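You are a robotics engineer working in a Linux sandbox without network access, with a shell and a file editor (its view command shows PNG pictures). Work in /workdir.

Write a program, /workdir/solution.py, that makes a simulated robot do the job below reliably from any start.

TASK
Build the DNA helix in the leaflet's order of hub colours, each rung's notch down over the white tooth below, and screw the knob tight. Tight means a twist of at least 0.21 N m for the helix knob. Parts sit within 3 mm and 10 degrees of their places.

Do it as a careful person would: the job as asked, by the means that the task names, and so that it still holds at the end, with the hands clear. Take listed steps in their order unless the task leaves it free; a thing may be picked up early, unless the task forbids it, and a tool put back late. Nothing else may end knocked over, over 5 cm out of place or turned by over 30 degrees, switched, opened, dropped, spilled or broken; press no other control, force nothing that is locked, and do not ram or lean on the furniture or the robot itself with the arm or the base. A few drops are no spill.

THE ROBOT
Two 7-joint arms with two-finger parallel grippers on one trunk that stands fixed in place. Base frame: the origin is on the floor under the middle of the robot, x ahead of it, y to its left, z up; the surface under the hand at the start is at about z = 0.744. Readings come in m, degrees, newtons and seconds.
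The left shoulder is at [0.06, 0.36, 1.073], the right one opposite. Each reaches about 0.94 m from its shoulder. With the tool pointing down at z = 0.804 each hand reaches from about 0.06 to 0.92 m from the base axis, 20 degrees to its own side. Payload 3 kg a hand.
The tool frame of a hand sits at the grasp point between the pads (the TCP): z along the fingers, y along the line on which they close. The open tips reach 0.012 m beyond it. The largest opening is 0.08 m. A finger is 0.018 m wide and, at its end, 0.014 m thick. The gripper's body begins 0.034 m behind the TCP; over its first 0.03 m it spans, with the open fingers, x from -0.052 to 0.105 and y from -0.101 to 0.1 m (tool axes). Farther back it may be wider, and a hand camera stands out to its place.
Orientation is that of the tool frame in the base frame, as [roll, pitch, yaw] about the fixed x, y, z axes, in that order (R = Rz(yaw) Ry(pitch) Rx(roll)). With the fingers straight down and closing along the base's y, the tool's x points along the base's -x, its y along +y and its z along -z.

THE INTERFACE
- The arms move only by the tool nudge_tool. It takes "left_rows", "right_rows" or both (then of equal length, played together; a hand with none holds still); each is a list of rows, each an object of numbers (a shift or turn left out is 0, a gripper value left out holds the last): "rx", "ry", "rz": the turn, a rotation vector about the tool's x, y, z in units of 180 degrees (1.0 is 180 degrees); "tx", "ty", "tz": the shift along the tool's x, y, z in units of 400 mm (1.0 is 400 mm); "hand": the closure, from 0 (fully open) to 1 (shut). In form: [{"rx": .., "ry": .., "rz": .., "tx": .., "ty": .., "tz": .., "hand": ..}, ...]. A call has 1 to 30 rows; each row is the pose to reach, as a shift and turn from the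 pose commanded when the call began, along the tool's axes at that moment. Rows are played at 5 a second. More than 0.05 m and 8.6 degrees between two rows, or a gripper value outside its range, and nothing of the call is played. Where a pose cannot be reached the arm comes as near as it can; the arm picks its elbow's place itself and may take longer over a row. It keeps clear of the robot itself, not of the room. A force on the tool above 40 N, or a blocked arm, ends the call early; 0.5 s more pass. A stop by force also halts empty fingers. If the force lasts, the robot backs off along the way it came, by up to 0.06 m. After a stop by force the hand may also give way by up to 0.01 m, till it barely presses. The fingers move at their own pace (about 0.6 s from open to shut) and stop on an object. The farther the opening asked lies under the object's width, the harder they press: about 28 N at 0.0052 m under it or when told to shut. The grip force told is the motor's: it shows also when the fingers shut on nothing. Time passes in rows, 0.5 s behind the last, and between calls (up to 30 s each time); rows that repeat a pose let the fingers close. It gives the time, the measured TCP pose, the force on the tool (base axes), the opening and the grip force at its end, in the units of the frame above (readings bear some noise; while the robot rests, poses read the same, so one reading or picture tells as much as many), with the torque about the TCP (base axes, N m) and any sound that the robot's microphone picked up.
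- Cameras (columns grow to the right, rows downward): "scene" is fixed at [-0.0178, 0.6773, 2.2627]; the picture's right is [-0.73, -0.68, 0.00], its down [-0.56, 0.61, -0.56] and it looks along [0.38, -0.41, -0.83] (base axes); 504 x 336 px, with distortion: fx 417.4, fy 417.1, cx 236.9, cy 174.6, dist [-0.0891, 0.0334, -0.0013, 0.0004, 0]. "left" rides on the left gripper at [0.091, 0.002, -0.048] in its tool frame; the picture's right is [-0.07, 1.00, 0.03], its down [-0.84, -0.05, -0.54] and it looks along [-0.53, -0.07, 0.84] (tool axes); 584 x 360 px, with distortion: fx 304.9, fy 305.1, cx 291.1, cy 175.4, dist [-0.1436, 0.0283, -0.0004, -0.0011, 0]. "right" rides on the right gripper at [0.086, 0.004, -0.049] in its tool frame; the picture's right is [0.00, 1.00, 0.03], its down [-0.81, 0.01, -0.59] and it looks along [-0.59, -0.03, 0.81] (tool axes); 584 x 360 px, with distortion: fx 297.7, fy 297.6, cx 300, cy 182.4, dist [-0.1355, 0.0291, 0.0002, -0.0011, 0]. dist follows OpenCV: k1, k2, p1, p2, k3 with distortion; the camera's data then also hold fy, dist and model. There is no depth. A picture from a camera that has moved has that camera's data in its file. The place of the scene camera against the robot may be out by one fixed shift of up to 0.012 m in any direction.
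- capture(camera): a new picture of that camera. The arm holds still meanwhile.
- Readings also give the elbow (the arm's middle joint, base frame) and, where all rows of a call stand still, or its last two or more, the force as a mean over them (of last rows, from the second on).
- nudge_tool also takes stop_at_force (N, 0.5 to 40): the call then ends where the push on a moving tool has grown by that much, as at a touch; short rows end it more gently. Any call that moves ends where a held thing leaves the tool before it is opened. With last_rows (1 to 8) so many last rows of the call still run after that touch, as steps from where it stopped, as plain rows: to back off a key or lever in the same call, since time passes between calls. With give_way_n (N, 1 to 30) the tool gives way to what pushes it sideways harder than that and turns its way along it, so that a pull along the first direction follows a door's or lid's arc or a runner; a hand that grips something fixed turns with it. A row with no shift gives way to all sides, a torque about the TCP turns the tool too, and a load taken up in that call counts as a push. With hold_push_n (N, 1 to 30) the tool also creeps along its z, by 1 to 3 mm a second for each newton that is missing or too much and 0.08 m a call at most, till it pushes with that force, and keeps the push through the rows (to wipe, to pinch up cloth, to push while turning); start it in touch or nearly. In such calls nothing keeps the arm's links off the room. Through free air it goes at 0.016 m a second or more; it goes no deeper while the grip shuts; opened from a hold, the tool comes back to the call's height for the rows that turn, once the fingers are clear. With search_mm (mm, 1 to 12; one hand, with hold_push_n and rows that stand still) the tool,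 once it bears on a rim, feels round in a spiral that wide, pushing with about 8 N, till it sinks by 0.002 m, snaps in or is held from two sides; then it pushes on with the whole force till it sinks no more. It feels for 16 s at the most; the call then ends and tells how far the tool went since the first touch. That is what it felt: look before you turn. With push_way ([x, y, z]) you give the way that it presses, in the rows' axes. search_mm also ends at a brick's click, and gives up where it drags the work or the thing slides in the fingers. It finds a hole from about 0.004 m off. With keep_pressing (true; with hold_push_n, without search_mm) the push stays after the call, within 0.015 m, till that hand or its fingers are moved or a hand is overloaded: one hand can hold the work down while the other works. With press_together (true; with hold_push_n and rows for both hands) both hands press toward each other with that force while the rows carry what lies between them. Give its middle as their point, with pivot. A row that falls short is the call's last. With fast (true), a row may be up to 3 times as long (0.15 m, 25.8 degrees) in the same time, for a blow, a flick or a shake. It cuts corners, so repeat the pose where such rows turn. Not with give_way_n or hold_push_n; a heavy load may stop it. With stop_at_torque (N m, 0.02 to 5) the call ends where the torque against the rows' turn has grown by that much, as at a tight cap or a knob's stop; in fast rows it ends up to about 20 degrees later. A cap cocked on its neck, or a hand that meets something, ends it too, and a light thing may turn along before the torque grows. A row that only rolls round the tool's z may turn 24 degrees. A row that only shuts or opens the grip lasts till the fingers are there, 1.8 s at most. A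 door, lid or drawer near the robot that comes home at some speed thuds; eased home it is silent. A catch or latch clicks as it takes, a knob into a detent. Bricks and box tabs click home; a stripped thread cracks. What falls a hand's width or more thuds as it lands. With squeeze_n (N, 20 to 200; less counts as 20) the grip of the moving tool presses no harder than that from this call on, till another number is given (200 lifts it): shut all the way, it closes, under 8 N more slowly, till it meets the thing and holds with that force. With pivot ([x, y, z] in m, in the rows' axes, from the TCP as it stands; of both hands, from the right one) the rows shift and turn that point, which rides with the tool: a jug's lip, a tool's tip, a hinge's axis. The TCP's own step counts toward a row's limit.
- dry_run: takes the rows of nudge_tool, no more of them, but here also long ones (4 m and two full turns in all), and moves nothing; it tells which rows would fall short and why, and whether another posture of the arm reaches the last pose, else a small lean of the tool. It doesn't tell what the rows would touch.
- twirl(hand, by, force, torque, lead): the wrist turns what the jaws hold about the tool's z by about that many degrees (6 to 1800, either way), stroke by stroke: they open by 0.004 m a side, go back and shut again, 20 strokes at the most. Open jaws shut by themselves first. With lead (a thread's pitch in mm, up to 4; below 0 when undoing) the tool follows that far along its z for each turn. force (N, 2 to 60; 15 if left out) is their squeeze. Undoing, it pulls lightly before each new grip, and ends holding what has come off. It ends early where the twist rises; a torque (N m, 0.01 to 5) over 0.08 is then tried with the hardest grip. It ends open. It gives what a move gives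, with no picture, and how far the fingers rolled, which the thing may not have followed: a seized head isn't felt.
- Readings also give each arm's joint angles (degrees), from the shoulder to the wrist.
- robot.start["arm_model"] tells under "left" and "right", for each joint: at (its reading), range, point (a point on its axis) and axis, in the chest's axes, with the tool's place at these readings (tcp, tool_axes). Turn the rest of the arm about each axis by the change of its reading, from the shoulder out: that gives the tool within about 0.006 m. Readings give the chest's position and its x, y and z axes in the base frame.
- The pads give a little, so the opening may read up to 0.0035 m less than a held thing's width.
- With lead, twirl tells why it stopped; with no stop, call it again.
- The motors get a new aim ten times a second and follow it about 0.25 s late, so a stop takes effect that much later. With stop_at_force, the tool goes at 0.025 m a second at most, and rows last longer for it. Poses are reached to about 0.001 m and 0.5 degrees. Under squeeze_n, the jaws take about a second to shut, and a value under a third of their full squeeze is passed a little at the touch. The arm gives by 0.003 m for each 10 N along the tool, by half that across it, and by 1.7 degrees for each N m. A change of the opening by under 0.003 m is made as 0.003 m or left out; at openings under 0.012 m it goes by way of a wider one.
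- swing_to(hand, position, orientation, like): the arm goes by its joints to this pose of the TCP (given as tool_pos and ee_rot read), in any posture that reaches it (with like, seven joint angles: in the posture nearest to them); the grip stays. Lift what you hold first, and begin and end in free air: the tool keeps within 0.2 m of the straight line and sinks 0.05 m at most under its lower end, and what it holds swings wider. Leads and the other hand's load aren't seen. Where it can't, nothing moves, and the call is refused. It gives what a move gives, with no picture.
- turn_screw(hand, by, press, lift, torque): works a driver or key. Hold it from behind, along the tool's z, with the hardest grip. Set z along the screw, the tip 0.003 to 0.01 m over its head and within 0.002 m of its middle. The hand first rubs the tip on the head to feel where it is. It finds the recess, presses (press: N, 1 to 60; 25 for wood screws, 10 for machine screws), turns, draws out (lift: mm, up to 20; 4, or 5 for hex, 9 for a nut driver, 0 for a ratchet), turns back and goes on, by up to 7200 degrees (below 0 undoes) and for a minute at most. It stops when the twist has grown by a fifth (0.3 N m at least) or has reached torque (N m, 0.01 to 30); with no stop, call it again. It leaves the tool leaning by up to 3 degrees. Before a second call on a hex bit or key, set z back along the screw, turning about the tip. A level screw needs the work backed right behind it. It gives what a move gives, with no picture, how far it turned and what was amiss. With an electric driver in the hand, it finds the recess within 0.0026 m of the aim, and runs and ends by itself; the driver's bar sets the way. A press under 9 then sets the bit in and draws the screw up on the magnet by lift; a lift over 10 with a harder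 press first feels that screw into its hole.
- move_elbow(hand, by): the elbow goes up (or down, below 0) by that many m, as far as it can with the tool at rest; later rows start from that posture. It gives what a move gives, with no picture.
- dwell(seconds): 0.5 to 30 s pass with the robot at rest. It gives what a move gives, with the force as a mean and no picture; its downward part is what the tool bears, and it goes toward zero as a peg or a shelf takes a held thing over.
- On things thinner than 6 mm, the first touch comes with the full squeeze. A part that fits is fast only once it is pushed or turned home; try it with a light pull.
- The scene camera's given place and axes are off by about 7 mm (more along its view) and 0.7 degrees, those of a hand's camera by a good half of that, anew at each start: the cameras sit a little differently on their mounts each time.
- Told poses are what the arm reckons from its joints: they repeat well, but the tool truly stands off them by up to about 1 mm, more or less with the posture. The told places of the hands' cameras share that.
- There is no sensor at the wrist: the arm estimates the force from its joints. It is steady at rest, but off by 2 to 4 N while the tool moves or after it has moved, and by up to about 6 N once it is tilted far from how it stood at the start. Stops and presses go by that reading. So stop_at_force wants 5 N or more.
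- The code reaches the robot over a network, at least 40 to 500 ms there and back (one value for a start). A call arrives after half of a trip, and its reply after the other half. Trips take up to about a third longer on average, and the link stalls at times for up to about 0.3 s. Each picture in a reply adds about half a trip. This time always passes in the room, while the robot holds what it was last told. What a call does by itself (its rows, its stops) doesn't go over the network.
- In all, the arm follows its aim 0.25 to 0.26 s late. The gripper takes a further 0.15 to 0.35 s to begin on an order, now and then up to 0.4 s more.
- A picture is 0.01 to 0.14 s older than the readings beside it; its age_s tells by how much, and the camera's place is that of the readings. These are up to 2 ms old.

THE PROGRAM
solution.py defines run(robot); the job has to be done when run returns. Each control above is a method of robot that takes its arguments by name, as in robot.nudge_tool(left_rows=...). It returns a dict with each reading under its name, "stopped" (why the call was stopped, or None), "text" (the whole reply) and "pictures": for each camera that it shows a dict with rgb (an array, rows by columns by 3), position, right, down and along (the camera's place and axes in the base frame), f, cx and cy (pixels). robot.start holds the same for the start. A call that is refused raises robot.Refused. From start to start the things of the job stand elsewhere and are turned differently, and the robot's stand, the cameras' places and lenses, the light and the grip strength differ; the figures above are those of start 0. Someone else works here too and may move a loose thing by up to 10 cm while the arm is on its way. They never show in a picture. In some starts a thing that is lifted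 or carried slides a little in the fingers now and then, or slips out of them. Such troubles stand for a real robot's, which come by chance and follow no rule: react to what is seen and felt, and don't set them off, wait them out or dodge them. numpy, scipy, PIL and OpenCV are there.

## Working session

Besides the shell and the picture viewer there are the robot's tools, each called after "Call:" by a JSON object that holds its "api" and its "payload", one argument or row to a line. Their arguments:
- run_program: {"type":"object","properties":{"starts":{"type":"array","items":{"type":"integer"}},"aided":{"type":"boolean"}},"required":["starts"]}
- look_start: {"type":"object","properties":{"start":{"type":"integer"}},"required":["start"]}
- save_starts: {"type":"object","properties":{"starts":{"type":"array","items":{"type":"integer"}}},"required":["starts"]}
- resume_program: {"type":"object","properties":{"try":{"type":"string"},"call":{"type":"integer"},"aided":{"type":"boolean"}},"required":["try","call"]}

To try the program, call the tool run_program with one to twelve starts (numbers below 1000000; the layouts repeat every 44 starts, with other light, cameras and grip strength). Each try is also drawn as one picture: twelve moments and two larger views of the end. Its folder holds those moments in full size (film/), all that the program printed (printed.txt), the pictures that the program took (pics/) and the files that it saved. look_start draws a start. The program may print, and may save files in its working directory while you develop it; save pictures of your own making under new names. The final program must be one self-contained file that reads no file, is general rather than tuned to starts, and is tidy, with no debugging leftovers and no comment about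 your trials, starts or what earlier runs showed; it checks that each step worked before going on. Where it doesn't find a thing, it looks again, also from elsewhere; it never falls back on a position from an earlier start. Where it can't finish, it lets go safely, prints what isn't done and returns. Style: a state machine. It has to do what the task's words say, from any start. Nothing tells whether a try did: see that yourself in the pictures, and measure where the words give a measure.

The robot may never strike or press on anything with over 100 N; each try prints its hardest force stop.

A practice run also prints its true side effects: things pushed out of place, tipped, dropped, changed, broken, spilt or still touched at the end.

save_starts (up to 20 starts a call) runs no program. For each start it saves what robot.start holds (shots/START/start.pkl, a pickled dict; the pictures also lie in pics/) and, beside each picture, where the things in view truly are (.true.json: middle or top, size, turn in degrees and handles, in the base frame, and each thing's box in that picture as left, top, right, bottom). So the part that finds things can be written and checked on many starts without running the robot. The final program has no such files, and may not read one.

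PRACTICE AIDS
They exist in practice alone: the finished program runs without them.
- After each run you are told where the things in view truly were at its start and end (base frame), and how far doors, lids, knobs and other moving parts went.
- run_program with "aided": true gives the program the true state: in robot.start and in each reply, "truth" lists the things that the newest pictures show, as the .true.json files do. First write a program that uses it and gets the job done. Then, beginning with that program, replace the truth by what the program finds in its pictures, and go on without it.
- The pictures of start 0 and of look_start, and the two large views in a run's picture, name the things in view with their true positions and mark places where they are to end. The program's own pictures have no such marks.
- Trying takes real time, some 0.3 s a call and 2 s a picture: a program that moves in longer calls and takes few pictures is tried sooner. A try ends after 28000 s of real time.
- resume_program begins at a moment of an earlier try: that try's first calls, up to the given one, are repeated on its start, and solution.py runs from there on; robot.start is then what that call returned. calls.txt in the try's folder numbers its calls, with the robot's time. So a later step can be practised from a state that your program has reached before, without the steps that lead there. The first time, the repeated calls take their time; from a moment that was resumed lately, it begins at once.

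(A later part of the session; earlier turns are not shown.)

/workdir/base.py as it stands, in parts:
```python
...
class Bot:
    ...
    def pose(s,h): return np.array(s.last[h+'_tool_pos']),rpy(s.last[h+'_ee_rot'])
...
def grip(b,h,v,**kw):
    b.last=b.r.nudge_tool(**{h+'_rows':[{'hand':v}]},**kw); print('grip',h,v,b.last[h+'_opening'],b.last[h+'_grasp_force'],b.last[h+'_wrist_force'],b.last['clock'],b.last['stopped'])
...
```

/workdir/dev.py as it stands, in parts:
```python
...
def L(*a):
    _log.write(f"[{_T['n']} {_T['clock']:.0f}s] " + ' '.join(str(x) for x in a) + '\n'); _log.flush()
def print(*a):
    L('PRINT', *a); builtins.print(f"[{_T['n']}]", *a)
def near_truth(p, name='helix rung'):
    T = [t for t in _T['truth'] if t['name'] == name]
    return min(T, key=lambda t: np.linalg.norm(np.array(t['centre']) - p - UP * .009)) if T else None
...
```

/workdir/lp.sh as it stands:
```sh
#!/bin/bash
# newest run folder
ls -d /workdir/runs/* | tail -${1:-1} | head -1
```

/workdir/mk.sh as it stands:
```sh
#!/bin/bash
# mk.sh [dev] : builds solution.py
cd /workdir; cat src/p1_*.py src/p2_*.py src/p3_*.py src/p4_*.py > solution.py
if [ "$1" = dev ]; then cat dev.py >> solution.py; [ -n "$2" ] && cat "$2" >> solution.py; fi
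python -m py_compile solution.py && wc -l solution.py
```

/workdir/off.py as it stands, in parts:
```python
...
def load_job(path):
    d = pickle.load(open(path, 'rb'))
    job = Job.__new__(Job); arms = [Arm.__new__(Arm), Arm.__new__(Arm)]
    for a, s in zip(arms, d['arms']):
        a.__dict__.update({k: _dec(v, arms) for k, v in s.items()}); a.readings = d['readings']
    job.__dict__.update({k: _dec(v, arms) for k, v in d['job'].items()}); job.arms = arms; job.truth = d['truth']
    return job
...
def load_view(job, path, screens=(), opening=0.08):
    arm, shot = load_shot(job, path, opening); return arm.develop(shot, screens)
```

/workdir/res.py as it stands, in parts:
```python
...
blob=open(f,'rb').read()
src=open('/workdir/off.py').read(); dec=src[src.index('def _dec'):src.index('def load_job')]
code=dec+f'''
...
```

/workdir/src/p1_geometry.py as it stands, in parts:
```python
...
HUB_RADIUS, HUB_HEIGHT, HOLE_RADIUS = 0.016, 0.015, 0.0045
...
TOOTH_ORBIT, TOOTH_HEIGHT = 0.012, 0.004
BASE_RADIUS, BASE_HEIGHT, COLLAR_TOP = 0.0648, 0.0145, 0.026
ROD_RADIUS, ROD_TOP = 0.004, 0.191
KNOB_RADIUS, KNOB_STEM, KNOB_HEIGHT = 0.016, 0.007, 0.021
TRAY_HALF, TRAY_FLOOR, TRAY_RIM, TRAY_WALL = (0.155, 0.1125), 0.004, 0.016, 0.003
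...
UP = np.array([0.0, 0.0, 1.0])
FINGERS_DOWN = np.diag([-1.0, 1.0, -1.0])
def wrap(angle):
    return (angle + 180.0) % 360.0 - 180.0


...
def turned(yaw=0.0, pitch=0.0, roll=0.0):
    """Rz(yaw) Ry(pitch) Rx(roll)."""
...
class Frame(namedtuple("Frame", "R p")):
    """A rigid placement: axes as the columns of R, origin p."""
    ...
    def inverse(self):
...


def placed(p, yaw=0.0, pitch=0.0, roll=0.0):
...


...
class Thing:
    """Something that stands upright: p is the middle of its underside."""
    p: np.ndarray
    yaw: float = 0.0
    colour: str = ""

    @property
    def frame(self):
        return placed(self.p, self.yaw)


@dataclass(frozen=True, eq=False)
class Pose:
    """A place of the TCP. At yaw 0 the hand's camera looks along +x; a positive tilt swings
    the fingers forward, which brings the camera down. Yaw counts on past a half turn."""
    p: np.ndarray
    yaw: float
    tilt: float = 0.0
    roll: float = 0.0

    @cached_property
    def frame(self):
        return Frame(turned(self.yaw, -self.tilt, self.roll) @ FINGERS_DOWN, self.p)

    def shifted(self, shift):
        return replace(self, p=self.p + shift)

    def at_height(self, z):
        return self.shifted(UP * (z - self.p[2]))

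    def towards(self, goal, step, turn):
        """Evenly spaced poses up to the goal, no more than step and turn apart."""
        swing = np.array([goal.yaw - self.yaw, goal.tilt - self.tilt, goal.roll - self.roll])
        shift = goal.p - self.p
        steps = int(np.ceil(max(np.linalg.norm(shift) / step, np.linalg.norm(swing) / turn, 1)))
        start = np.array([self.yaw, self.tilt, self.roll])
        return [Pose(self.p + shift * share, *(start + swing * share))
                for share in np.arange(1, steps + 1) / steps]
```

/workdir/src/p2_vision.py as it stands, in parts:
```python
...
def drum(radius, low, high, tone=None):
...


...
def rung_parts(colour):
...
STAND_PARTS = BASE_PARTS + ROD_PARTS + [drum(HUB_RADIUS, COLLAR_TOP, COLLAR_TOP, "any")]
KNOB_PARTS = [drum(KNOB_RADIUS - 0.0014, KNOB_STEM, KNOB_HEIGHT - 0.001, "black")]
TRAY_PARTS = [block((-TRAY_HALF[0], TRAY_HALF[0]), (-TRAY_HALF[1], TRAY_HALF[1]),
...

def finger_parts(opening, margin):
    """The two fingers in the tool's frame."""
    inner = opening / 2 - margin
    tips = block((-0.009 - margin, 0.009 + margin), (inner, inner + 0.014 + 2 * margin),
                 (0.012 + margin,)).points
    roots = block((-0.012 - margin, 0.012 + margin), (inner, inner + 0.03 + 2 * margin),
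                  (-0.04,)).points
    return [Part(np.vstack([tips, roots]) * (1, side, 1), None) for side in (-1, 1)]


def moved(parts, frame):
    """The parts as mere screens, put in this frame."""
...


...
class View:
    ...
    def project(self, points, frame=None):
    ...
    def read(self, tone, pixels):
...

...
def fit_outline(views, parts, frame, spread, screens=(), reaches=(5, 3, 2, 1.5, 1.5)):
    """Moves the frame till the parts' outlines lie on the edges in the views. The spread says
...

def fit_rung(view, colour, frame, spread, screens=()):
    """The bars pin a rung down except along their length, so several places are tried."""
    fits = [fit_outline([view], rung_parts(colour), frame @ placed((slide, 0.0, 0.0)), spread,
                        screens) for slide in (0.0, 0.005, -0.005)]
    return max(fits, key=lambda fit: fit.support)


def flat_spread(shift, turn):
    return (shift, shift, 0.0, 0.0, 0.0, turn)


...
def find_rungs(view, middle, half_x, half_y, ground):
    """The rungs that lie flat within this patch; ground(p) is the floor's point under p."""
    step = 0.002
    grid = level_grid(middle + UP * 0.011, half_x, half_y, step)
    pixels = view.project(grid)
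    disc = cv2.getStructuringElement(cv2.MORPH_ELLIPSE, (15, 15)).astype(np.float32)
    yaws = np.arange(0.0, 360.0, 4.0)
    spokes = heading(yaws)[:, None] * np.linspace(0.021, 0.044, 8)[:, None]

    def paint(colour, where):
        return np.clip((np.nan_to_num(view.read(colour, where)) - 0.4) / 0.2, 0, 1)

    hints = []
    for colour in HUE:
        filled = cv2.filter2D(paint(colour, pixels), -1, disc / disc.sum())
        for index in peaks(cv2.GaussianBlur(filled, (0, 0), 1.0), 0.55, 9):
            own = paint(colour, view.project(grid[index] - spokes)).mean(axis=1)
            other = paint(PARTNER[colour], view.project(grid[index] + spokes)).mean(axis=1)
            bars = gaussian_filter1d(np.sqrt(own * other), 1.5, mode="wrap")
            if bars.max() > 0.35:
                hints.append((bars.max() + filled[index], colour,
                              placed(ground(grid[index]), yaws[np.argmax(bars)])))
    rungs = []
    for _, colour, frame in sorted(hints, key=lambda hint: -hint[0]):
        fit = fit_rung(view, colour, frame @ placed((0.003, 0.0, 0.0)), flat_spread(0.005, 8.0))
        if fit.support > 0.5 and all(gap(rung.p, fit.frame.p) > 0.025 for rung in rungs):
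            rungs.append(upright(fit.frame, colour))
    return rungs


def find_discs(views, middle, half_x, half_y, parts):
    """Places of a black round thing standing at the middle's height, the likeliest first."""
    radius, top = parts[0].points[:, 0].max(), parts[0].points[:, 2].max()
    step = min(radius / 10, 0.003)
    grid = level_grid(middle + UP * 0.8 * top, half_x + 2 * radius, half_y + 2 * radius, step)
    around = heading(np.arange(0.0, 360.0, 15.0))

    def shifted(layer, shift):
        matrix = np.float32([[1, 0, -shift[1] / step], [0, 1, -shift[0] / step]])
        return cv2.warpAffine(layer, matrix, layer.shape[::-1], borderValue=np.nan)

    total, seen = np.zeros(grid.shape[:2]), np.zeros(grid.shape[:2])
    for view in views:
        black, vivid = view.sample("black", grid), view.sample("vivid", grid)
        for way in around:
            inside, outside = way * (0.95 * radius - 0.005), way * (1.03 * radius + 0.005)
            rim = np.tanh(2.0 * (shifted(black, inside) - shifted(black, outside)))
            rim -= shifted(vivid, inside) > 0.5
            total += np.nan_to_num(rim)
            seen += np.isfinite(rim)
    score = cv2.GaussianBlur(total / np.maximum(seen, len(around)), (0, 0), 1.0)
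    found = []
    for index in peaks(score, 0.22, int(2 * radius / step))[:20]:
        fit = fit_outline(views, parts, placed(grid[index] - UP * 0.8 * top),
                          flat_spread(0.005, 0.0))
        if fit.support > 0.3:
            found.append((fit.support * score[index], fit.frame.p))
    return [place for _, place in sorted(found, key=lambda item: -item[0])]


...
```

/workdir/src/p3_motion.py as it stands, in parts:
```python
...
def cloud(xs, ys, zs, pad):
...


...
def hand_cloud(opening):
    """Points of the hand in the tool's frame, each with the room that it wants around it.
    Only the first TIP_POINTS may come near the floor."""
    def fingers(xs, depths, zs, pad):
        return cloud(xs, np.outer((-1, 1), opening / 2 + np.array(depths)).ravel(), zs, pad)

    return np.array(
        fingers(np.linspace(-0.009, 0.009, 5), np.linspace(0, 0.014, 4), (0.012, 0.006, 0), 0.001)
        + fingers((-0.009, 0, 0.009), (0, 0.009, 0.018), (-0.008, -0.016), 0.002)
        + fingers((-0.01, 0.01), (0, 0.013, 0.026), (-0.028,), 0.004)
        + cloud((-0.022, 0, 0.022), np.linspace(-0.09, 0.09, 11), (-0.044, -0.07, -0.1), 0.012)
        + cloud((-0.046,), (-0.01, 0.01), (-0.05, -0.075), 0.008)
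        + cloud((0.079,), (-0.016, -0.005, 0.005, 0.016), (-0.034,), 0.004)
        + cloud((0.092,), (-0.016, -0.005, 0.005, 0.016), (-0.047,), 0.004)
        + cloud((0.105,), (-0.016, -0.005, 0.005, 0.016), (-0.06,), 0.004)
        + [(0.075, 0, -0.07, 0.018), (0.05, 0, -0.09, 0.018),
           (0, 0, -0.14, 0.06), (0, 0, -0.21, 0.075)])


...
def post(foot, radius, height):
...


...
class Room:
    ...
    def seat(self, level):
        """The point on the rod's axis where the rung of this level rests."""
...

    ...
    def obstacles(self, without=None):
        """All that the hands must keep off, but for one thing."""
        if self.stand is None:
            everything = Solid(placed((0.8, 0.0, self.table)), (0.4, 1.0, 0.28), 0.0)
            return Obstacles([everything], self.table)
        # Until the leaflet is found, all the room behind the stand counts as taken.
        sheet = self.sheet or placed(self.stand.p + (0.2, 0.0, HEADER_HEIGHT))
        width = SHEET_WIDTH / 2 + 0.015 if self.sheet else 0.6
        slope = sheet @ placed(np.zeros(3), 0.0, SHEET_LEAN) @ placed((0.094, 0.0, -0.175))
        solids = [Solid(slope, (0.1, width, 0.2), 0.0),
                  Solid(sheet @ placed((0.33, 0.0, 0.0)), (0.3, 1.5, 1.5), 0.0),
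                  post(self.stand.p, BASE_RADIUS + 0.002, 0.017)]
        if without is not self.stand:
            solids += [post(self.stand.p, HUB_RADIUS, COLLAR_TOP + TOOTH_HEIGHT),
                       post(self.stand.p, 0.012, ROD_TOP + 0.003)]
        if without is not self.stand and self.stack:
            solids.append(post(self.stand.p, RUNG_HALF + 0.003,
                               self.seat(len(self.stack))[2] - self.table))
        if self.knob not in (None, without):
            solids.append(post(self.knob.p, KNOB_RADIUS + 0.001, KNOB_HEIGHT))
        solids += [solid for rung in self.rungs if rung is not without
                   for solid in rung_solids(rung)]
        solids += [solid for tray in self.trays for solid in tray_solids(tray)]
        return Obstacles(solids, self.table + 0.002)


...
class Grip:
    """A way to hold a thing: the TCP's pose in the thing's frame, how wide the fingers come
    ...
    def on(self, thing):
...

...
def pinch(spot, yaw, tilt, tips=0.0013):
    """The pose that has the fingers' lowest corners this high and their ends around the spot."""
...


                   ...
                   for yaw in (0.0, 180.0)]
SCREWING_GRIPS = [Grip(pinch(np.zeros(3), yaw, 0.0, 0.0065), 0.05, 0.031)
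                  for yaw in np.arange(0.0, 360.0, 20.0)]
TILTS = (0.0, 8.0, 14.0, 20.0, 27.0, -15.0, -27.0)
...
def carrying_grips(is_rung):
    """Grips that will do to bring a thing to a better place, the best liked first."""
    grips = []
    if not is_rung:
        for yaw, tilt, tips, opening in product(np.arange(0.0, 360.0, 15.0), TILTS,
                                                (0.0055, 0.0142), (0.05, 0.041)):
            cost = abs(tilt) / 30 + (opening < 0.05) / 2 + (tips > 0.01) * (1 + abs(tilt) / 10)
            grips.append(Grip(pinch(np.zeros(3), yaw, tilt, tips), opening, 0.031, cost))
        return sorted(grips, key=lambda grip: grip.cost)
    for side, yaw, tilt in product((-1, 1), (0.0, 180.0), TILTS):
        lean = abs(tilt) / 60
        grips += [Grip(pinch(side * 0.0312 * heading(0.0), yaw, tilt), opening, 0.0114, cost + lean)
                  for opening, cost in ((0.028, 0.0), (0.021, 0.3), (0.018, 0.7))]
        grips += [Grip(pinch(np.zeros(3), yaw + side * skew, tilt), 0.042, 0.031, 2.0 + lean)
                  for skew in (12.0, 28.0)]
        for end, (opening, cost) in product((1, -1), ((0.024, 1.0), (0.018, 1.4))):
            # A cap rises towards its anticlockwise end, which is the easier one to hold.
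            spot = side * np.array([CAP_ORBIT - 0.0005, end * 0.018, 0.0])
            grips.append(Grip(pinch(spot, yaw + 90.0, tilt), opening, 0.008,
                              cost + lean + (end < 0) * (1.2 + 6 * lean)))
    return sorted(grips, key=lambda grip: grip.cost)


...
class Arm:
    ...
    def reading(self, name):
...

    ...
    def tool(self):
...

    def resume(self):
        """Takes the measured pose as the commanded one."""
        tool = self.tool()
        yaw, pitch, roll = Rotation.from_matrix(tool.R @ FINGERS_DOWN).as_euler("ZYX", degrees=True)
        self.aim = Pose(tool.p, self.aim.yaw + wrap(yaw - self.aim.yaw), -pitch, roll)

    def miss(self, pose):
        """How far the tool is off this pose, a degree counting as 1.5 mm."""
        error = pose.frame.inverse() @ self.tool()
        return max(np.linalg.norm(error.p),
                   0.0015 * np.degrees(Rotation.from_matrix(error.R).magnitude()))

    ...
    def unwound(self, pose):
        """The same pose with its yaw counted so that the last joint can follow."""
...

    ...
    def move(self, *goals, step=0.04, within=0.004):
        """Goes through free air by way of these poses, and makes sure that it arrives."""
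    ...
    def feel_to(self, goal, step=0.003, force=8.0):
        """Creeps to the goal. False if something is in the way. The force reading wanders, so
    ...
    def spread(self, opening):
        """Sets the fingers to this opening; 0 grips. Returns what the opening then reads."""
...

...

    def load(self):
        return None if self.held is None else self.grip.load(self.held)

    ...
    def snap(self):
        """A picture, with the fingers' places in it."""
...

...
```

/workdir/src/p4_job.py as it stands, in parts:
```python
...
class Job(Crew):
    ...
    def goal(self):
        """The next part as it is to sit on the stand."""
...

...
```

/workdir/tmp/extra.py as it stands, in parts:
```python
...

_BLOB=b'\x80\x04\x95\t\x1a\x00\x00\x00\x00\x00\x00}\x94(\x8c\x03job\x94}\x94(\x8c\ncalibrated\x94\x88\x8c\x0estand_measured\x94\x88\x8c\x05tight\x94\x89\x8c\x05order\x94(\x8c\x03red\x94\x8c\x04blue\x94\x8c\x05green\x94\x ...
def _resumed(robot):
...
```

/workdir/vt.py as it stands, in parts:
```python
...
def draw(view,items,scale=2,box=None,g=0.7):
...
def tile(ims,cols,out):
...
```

```bash
cd /workdir; cat > tmp/x3.py <<'EOF'
def _go(job):
    a=job.arms[0]; goal=job.goal(); grip=a.grip
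    def rep(tag):
        k=near_truth(goal.p); s=near_truth(goal.p,'helix stand')
        L('REP',tag,'z',round(a.tool().p[2]-grip.on(goal).p[2],4),'F',a.reading('wrist_force'),'rung',k['centre'],k['yaw'],k['tilt'],k['foot_top_z'],'stand',s['yaw'],s['centre'][:2])
        return k,s
    a.feel_to(a.aim.shifted(-UP*.016),step=.0012,force=6.)
    a.feel_to(a.aim.at_height(grip.on(goal).p[2]+.008),step=.005)
    k,s=rep('start')
    for off in (4,7,10,14,20,-4,-7,-10,-14,-20):
        t=Thing(goal.p,s['yaw']+off); pose=a.unwound(grip.on(t))
        a.move(pose.shifted(UP*.008),step=.003,within=.001)
        ok=a.feel_to(pose,step=.001,force=6.); rep((off,ok))
        a.spread(grip.opening); k,s=rep('open')
        if off in (4,14,20,-20):
            here=a.aim; a.move(a.aim.shifted(-a.aim.frame.R[:,2]*.075),step=.012); a.snap(); a.move(here,step=.012)
        t=Thing(np.array([*goal.p[:2],k['foot_top_z'][0]]),k['yaw']); a.move(a.unwound(grip.on(t)),step=.003,within=.001)
        a.spread(0.); a.move(a.aim.at_height(pose.p[2]+.008),step=.003)
EOF
python res.py 013 158 thread tmp/x3.py
```

```text
1771 solution.py
013_start0 158
```

Call:
{"api": "resume_program", "payload": {
  "try": "013_start0",
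  "call": 158,
  "aided": true
}}

```text
start 0: the program ran to its end; ended at 366 s after 105 calls; force stops 0; side effects: helix rung8 is still touched; picture: runs/017_start0/film.png
truly, at the start (base frame, m): helix stand middle [0.72, -0.011, 0.839], turned 179.0 degrees; helix rung middle [0.759, 0.31, 0.757], turned -127.0 degrees; helix rung middle [0.78, 0.148, 0.757], turned 84.0 degrees; helix rung middle [0.723, -0.219, 0.757], turned 80.0 degrees; helix rung middle [0.668, -0.359, 0.757], turned -102.0 degrees; helix rung middle [0.764, -0.374, 0.757], turned 166.0 degrees; helix rung middle [0.646, -0.232, 0.757], turned -88.0 degrees; helix rung middle [0.716, 0.156, 0.757], turned 96.0 degrees; helix rung middle [0.797, -0.214, 0.757], turned -73.0 degrees; helix rung middle [0.679, 0.334, 0.757], turned 64.0 degrees; helix rung middle [0.65, 0.173, 0.757], turned -78.0 degrees; helix knob middle [0.855, -0.217, 0.754], turned 174.0 degrees; left rung tray middle [0.735, 0.228, 0.752], turned -105.0 degrees; right rung tray middle [0.73, -0.286, 0.752], turned -83.0 degrees
truly, at the end (base frame, m): helix stand middle [0.72, -0.011, 0.839], turned 179.0 degrees; helix rung middle [0.758, 0.31, 0.757], turned -127.0 degrees; helix rung middle [0.779, 0.149, 0.757], turned 84.0 degrees; helix rung middle [0.723, -0.219, 0.757], turned 80.0 degrees; helix rung middle [0.668, -0.359, 0.757], turned -102.0 degrees; helix rung middle [0.764, -0.374, 0.757], turned 166.0 degrees; helix rung middle [0.646, -0.232, 0.757], turned -88.0 degrees; helix rung middle [0.715, 0.156, 0.757], turned 96.0 degrees; helix rung middle [0.797, -0.214, 0.757], turned -73.0 degrees; helix rung middle [0.72, -0.01, 0.791], turned 160.0 degrees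; helix rung middle [0.649, 0.173, 0.757], turned -78.0 degrees; helix knob middle [0.855, -0.217, 0.754], turned 174.0 degrees; left rung tray middle [0.734, 0.229, 0.752], turned -105.0 degrees; right rung tray middle [0.73, -0.286, 0.752], turned -83.0 degrees; helix leaflet middle [0.996, -0.044, 0.876], turned -92.0 degrees; yellow two-by-four brick middle [0.871, -0.215, 1.469], turned 88.0 degrees
calls 263 clock 365.6
```

```bash
cd /workdir; R=$(./lp.sh); echo $R; grep -E 'REP|Error' $R/log.txt | cut -c1-200 | sed 's/^\[[0-9]* [0-9]*s\] //'
```

```text
/workdir/runs/017_start0
REP start z 0.0079 F [-1.2 -1.5 -0.1] rung [0.72, -0.011, 0.787] 180.0 1 [0.777, 0.797] stand 179.0 [0.72, -0.011]
REP (4, True) z 0.0004 F [-0.7 -1.9 -0.2] rung [0.72, -0.01, 0.779] -177.0 1 [0.769, 0.789] stand 179.0 [0.72, -0.011]
REP open z 0.0004 F [-0.5 -1.7 -0.3] rung [0.72, -0.01, 0.779] -177.0 0 [0.77, 0.789] stand 179.0 [0.72, -0.011]
REP (7, True) z 0.0005 F [ 2.3 -2.1 -0.4] rung [0.72, -0.011, 0.779] -174.0 0 [0.77, 0.789] stand 179.0 [0.72, -0.011]
REP open z 0.0004 F [-0.1 -1.1  0.1] rung [0.72, -0.011, 0.779] -174.0 0 [0.77, 0.789] stand 179.0 [0.72, -0.011]
REP (10, False) z 0.0029 F [0.7 0.3 1.2] rung [0.72, -0.011, 0.782] -172.0 1 [0.772, 0.792] stand 179.0 [0.72, -0.011]
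REP open z 0.0029 F [0.6 0.2 0.9] rung [0.72, -0.011, 0.779] -178.0 0 [0.77, 0.789] stand 179.0 [0.72, -0.011]
REP (14, False) z 0.0036 F [ 1.5 -1.1 -0.2] rung [0.72, -0.01, 0.783] -167.0 1 [0.773, 0.793] stand 179.0 [0.72, -0.011]
REP open z 0.0036 F [ 1.6 -1.4 -0.4] rung [0.72, -0.011, 0.782] -167.0 4 [0.771, 0.794] stand 179.0 [0.72, -0.011]
REP (20, True) z 0.0013 F [-0.6 -0.3  2.5] rung [0.72, -0.01, 0.783] -161.0 3 [0.771, 0.796] stand 179.0 [0.72, -0.011]
REP open z 0.0002 F [-0.3 -0.9  0.5] rung [0.72, -0.011, 0.782] -161.0 4 [0.77, 0.795] stand 179.0 [0.72, -0.011]
REP (-4, True) z 0.0001 F [-0.9  0.1 -0.1] rung [0.72, -0.01, 0.783] 175.0 3 [0.77, 0.795] stand 179.0 [0.72, -0.011]
REP open z 0.0001 F [-1.   0.2  0.1] rung [0.72, -0.011, 0.779] 177.0 0 [0.77, 0.789] stand 179.0 [0.72, -0.011]
REP (-7, True) z 0.0023 F [-1.5  0.5  2.4] rung [0.719, -0.011, 0.782] 172.0 1 [0.772, 0.792] stand 179.0 [0.72, -0.011]
REP open z 0.0002 F [-0.4 -0.6 -1.8] rung [0.72, -0.01, 0.779] 176.0 0 [0.77, 0.789] stand 179.0 [0.72, -0.011]
REP (-10, False) z 0.0032 F [ 0.6 -1.7 -1.2] rung [0.719, -0.011, 0.783] 169.0 1 [0.773, 0.793] stand 179.0 [0.72, -0.011]
REP open z 0.0032 F [-0.7 -1.  -1.3] rung [0.72, -0.011, 0.779] 177.0 0 [0.77, 0.789] stand 179.0 [0.72, -0.011]
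REP (-14, False) z 0.004 F [-0.7 -0.1  0.6] rung [0.719, -0.01, 0.783] 165.0 0 [0.774, 0.793] stand 179.0 [0.72, -0.011]
REP open z 0.0041 F [ 0.2 -0.3  0. ] rung [0.719, -0.011, 0.782] 166.0 4 [0.771, 0.794] stand 179.0 [0.72, -0.011]
REP (-20, True) z 0.0011 F [-0.2 -0.6  1.1] rung [0.719, -0.01, 0.783] 159.0 1 [0.772, 0.794] stand 179.0 [0.72, -0.011]
REP open z 0.0001 F [ 0.8 -0.8 -0.8] rung [0.72, -0.011, 0.782] 160.0 4 [0.771, 0.794] stand 179.0 [0.72, -0.011]
```

```bash
cd /workdir && cp -r src tmp/src_v1 && python - <<'EOF'
p='src/p1_geometry.py'; s=open(p).read()
s=s.replace('''    @property
    def frame(self):
        return placed(self.p, self.yaw)

''','''    @property
    def frame(self):
        return placed(self.p, self.yaw)

    @property
    def name(self):
        return f"{self.colour} rung" if self.colour else "knob"

    def turnings(self):
        """The knob, which has no colour, is round and may be taken as turned any way."""
        return [self] if self.colour else [replace(self, yaw=yaw) for yaw in range(0, 360, 20)]

''')
s=s.replace('''    @cached_property
    def frame(self):
        return Frame(turned(self.yaw, -self.tilt''','''    @staticmethod
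    def of(frame, near):
        """The pose of a tool's frame, with its yaw counted near the one given."""
        angles = Rotation.from_matrix(frame.R @ FINGERS_DOWN).as_euler("ZYX", degrees=True)
        return Pose(frame.p, near + wrap(angles[0] - near), -angles[1], angles[2])

    @cached_property
    def frame(self):
        return Frame(turned(self.yaw, -self.tilt''')
s=s.replace('''        return self.shifted(UP * (z - self.p[2]))
''','''        return self.shifted(UP * (z - self.p[2]))

    def backed_off(self, distance):
        return self.shifted(-self.frame.R[:, 2] * distance)
''')
s=s.replace("KNOB_RADIUS, KNOB_STEM, KNOB_HEIGHT = 0.016, 0.007, 0.021","KNOB_RADIUS, KNOB_HEIGHT, STEM_RADIUS, STEM_HEIGHT = 0.016, 0.021, 0.007, 0.007")
open(p,'w').write(s)

p='src/p2_vision.py'; s=open(p).read()
s=s.replace('''KNOB_PARTS = [drum(KNOB_RADIUS - 0.0014, KNOB_STEM, KNOB_HEIGHT - 0.001, "black")]''','''KNOB_PARTS = [drum(KNOB_RADIUS - 0.0014, STEM_HEIGHT, KNOB_HEIGHT - 0.001, "black"),
              drum(STEM_RADIUS, 0.0, STEM_HEIGHT, "black")]''')
s=s.replace('''def finger_parts(''','''def parts_of(thing):
    return rung_parts(thing.colour) if thing.colour else KNOB_PARTS


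def finger_parts(''')
a=s.index("def fit_rung("); b=s.index("def flat_spread")
s=s[:a]+'''def fit_thing(views, parts, frame, spread, screens=()):
    """The bars pin a rung down except along their length, so several places are tried."""
    fits = [fit_outline(views, parts, frame @ placed((slide, 0.0, 0.0)), spread, screens)
            for slide in (0.0, 0.005, -0.005)]
    return max(fits, key=lambda fit: fit.support)


'''+s[b:]
s=s.replace('''        fit = fit_rung(view, colour, frame @ placed((0.003, 0.0, 0.0)), flat_spread(0.005, 8.0))
''','''        fit = fit_thing([view], rung_parts(colour), frame @ placed((0.003, 0.0, 0.0)),
                        flat_spread(0.005, 8.0))
''')
s=s.replace('''def find_discs(''','''def find_threaded(views, goal, foot):
    """The frame of the rung on the rod at about the goal's height, however it is turned."""
    yaws = [rung.yaw for view in views
            for rung in find_rungs(view, goal.p, 0.02, 0.02, lambda _: goal.p)
            if rung.colour == goal.colour]
    rod = moved([drum(ROD_RADIUS, goal.p[2] - foot[2] + HUB_HEIGHT, ROD_TOP)], placed(foot))
    fits = [fit_outline(views, rung_parts(goal.colour), placed(goal.p + UP * lift, yaw),
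                        (0.0004, 0.0004, 0.003, 1.5, 1.5, 5.0), rod)
            for yaw in (goal.yaw, *yaws[:2]) for lift in (0.0, TOOTH_HEIGHT)]
    best = max(fits, key=lambda fit: fit.support)
    return best.frame if best.support > 0.55 and best.seen > 40 else None


def find_discs(''')
open(p,'w').write(s)

p='src/p3_motion.py'; s=open(p).read()
s=s.replace("cloud((-0.046,), (-0.01, 0.01), (-0.05, -0.075), 0.008)","cloud((-0.046,), (-0.01, 0, 0.01), (-0.05, -0.075), 0.008)")
s=s.replace('''        if without is not self.stand:
            solids += [post(self.stand.p, HUB_RADIUS, COLLAR_TOP + TOOTH_HEIGHT),
''','''        if without is self.stand:
            solids.append(post(self.stand.p, ROD_RADIUS, ROD_TOP))
        else:
            solids += [post(self.stand.p, HUB_RADIUS, COLLAR_TOP + TOOTH_HEIGHT),
''')
s=s.replace('''        """All that the hands must keep off, but for one thing."""''','''        """All that the hands must keep off, but for one thing. Of the stand, the base and the
        bare rod always count."""''')
s=s.replace('''SCREWING_GRIPS = [Grip(pinch(np.zeros(3), yaw, 0.0, 0.0065), 0.05, 0.031)
                  for yaw in np.arange(0.0, 360.0, 20.0)]''','''SCREWING_GRIP = Grip(pinch(np.zeros(3), 0.0, 0.0, 0.0065), 0.05, 0.031)''')
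s=s.replace('''        for yaw, tilt, tips, opening in product(np.arange(0.0, 360.0, 15.0), TILTS,
                                                (0.0055, 0.0142), (0.05, 0.041)):''','''        for tilt, tips, opening in product(TILTS, (0.0055, 0.0142), (0.05, 0.041)):''')
s=s.replace("Grip(pinch(np.zeros(3), yaw, tilt, tips), opening, 0.031, cost))","Grip(pinch(np.zeros(3), 0.0, tilt, tips), opening, 0.031, cost))")
a=s.index("        tool = self.tool()\n        yaw, pitch"); b=s.index("    def miss(")
s=s[:a]+"        self.aim = Pose.of(self.tool(), self.aim.yaw)\n\n"+s[b:]
s=s.replace('''    def load(self):
        return None if''','''    def held_frame(self):
        return self.tool() @ self.grip.local.frame.inverse()

    def load(self):
        return None if''')
open(p,'w').write(s)
EOF
cat > tmp/t17.py <<'EOF'
exec(open('/workdir/off.py').read())
job=load_job('runs/013_start0/st_0158_thread.pkl'); goal=Thing(job.room.seat(0),job.room.stand.yaw,'red')
def show(tag,job,f,goal,op=.08):
    v=load_view(job,f,opening=op); fr=find_threaded([v],goal,job.room.stand.p)
    if fr is None: print(tag,None); return
    d=goal.frame.inverse()@fr; print(tag,(d.p*1000).round(1),Rotation.from_matrix(d.R).as_rotvec(degrees=True).round(1))
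for f in sorted(glob.glob('runs/017_start0/pics/*.png'))[-4:]: show(f[-12:],job,f,goal,.026)
import re
caps=[int(re.match(r'\[(\d+)',l).group(1)) for l in open('runs/013_start0/log.txt') if '  capture' in l]
pics=sorted(glob.glob('runs/013_start0/pics/*.png')); pics=pics[len(pics)-len(caps):]
for st in sorted(glob.glob('runs/013_start0/st_*_check_rung.pkl')):
    n=int(st.split('st_')[1][:4])+4; job=load_job(st); lv=len(job.room.stack); f=pics[caps.index(n)]
    show(lv,job,f,Thing(job.room.seat(lv),job.room.stand.yaw+36*lv,job.order[lv]))
    if lv<9: show('   next',job,f,Thing(job.room.seat(lv+1),job.room.stand.yaw+36*(lv+1),job.order[lv+1]))
EOF
python tmp/t17.py
```

```text
198_left.png [-0.  -0.2 -0. ] [ 0.2 -0.5  0.4]
232_left.png None
245_left.png None
296_left.png None
0 [-0.  -0.1  0.2] [ 0.1 -0.3 -0.1]
   next None
1 [ 0.   0.1 -0.6] [-0.3  0.4 -0.2]
   next None
2 [-0.  -0.  -0.4] [-0.2  0.2  1. ]
   next None
3 [ 0.  -0.1 -1.3] [ 0.1 -0.2 -1.5]
   next None
4 [-0.  -0.1 -1.2] [-0.5 -0.2  0.6]
   next None
5 [ 0.  -0.2 -0.3] [-0.1 -0.1 -1. ]
   next None
6 [ 0.  -0.  -0.7] [ 0.1 -0.2 -0.4]
   next None
7 [-0.  -0.  -0.8] [ 0.1 -0.6 -0.7]
   next None
8 [-0.  -0.2 -0.1] [ 0.4 -0.3 -0.2]
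   next None
9 [ 0.   0.3 -0.4] [-0.5  0.4  0.6]
```

```bash
cd /workdir && cat > tmp/t18.py <<'EOF'
exec(open('/workdir/off.py').read())
job=load_job('runs/013_start0/st_0158_thread.pkl'); goal=Thing(job.room.seat(0),job.room.stand.yaw,'red'); print(goal)
ims=[]
for f,y in zip(sorted(glob.glob('runs/017_start0/pics/*.png'))[-4:],(-177,-167,-161,160)):
    v=load_view(job,f,opening=.026)
    print([(r.p,r.yaw,r.colour) for r in find_rungs(v,goal.p,.02,.02,lambda _:goal.p)])
    fit=fit_outline([v],rung_parts('red'),placed(goal.p+UP*.004,y),(0.0004,0.0004,0.003,3,3,5.0)); d=goal.frame.inverse()@fit.frame
    print(fit.support,fit.seen,(d.p*1000).round(1),Rotation.from_matrix(d.R).as_rotvec(degrees=True).round(1))
    u=v.project(goal.p+UP*.01); w=70
    ims.append(draw(v,[(fit.frame,rung_parts('red'),[])],3,(u[0]-w*.8,u[1]-w,u[0]+w*.8,u[1]+w),0.7))
tile(ims,4,'tmp/m.png')
EOF
python tmp/t18.py
```

```text
Thing(p=array([ 0.7196, -0.0101,  0.7698]), yaw=np.float64(179.31927597222125), colour='red')
[]
0.2948717948717949 78 [-0.  -0.1  4.8] [ 0.8 -0.3  3.7]
[]
0.691358024691358 81 [ 0.  -0.   2.7] [-1.7 -0.5 13.1]
[]
0.7325581395348837 86 [ 0.  -0.1  3.3] [-1.6  0.5 18.7]
[]
0.7272727272727273 77 [-0.1 -0.1  2.9] [ -2.3  -1.1 -19.7]
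```

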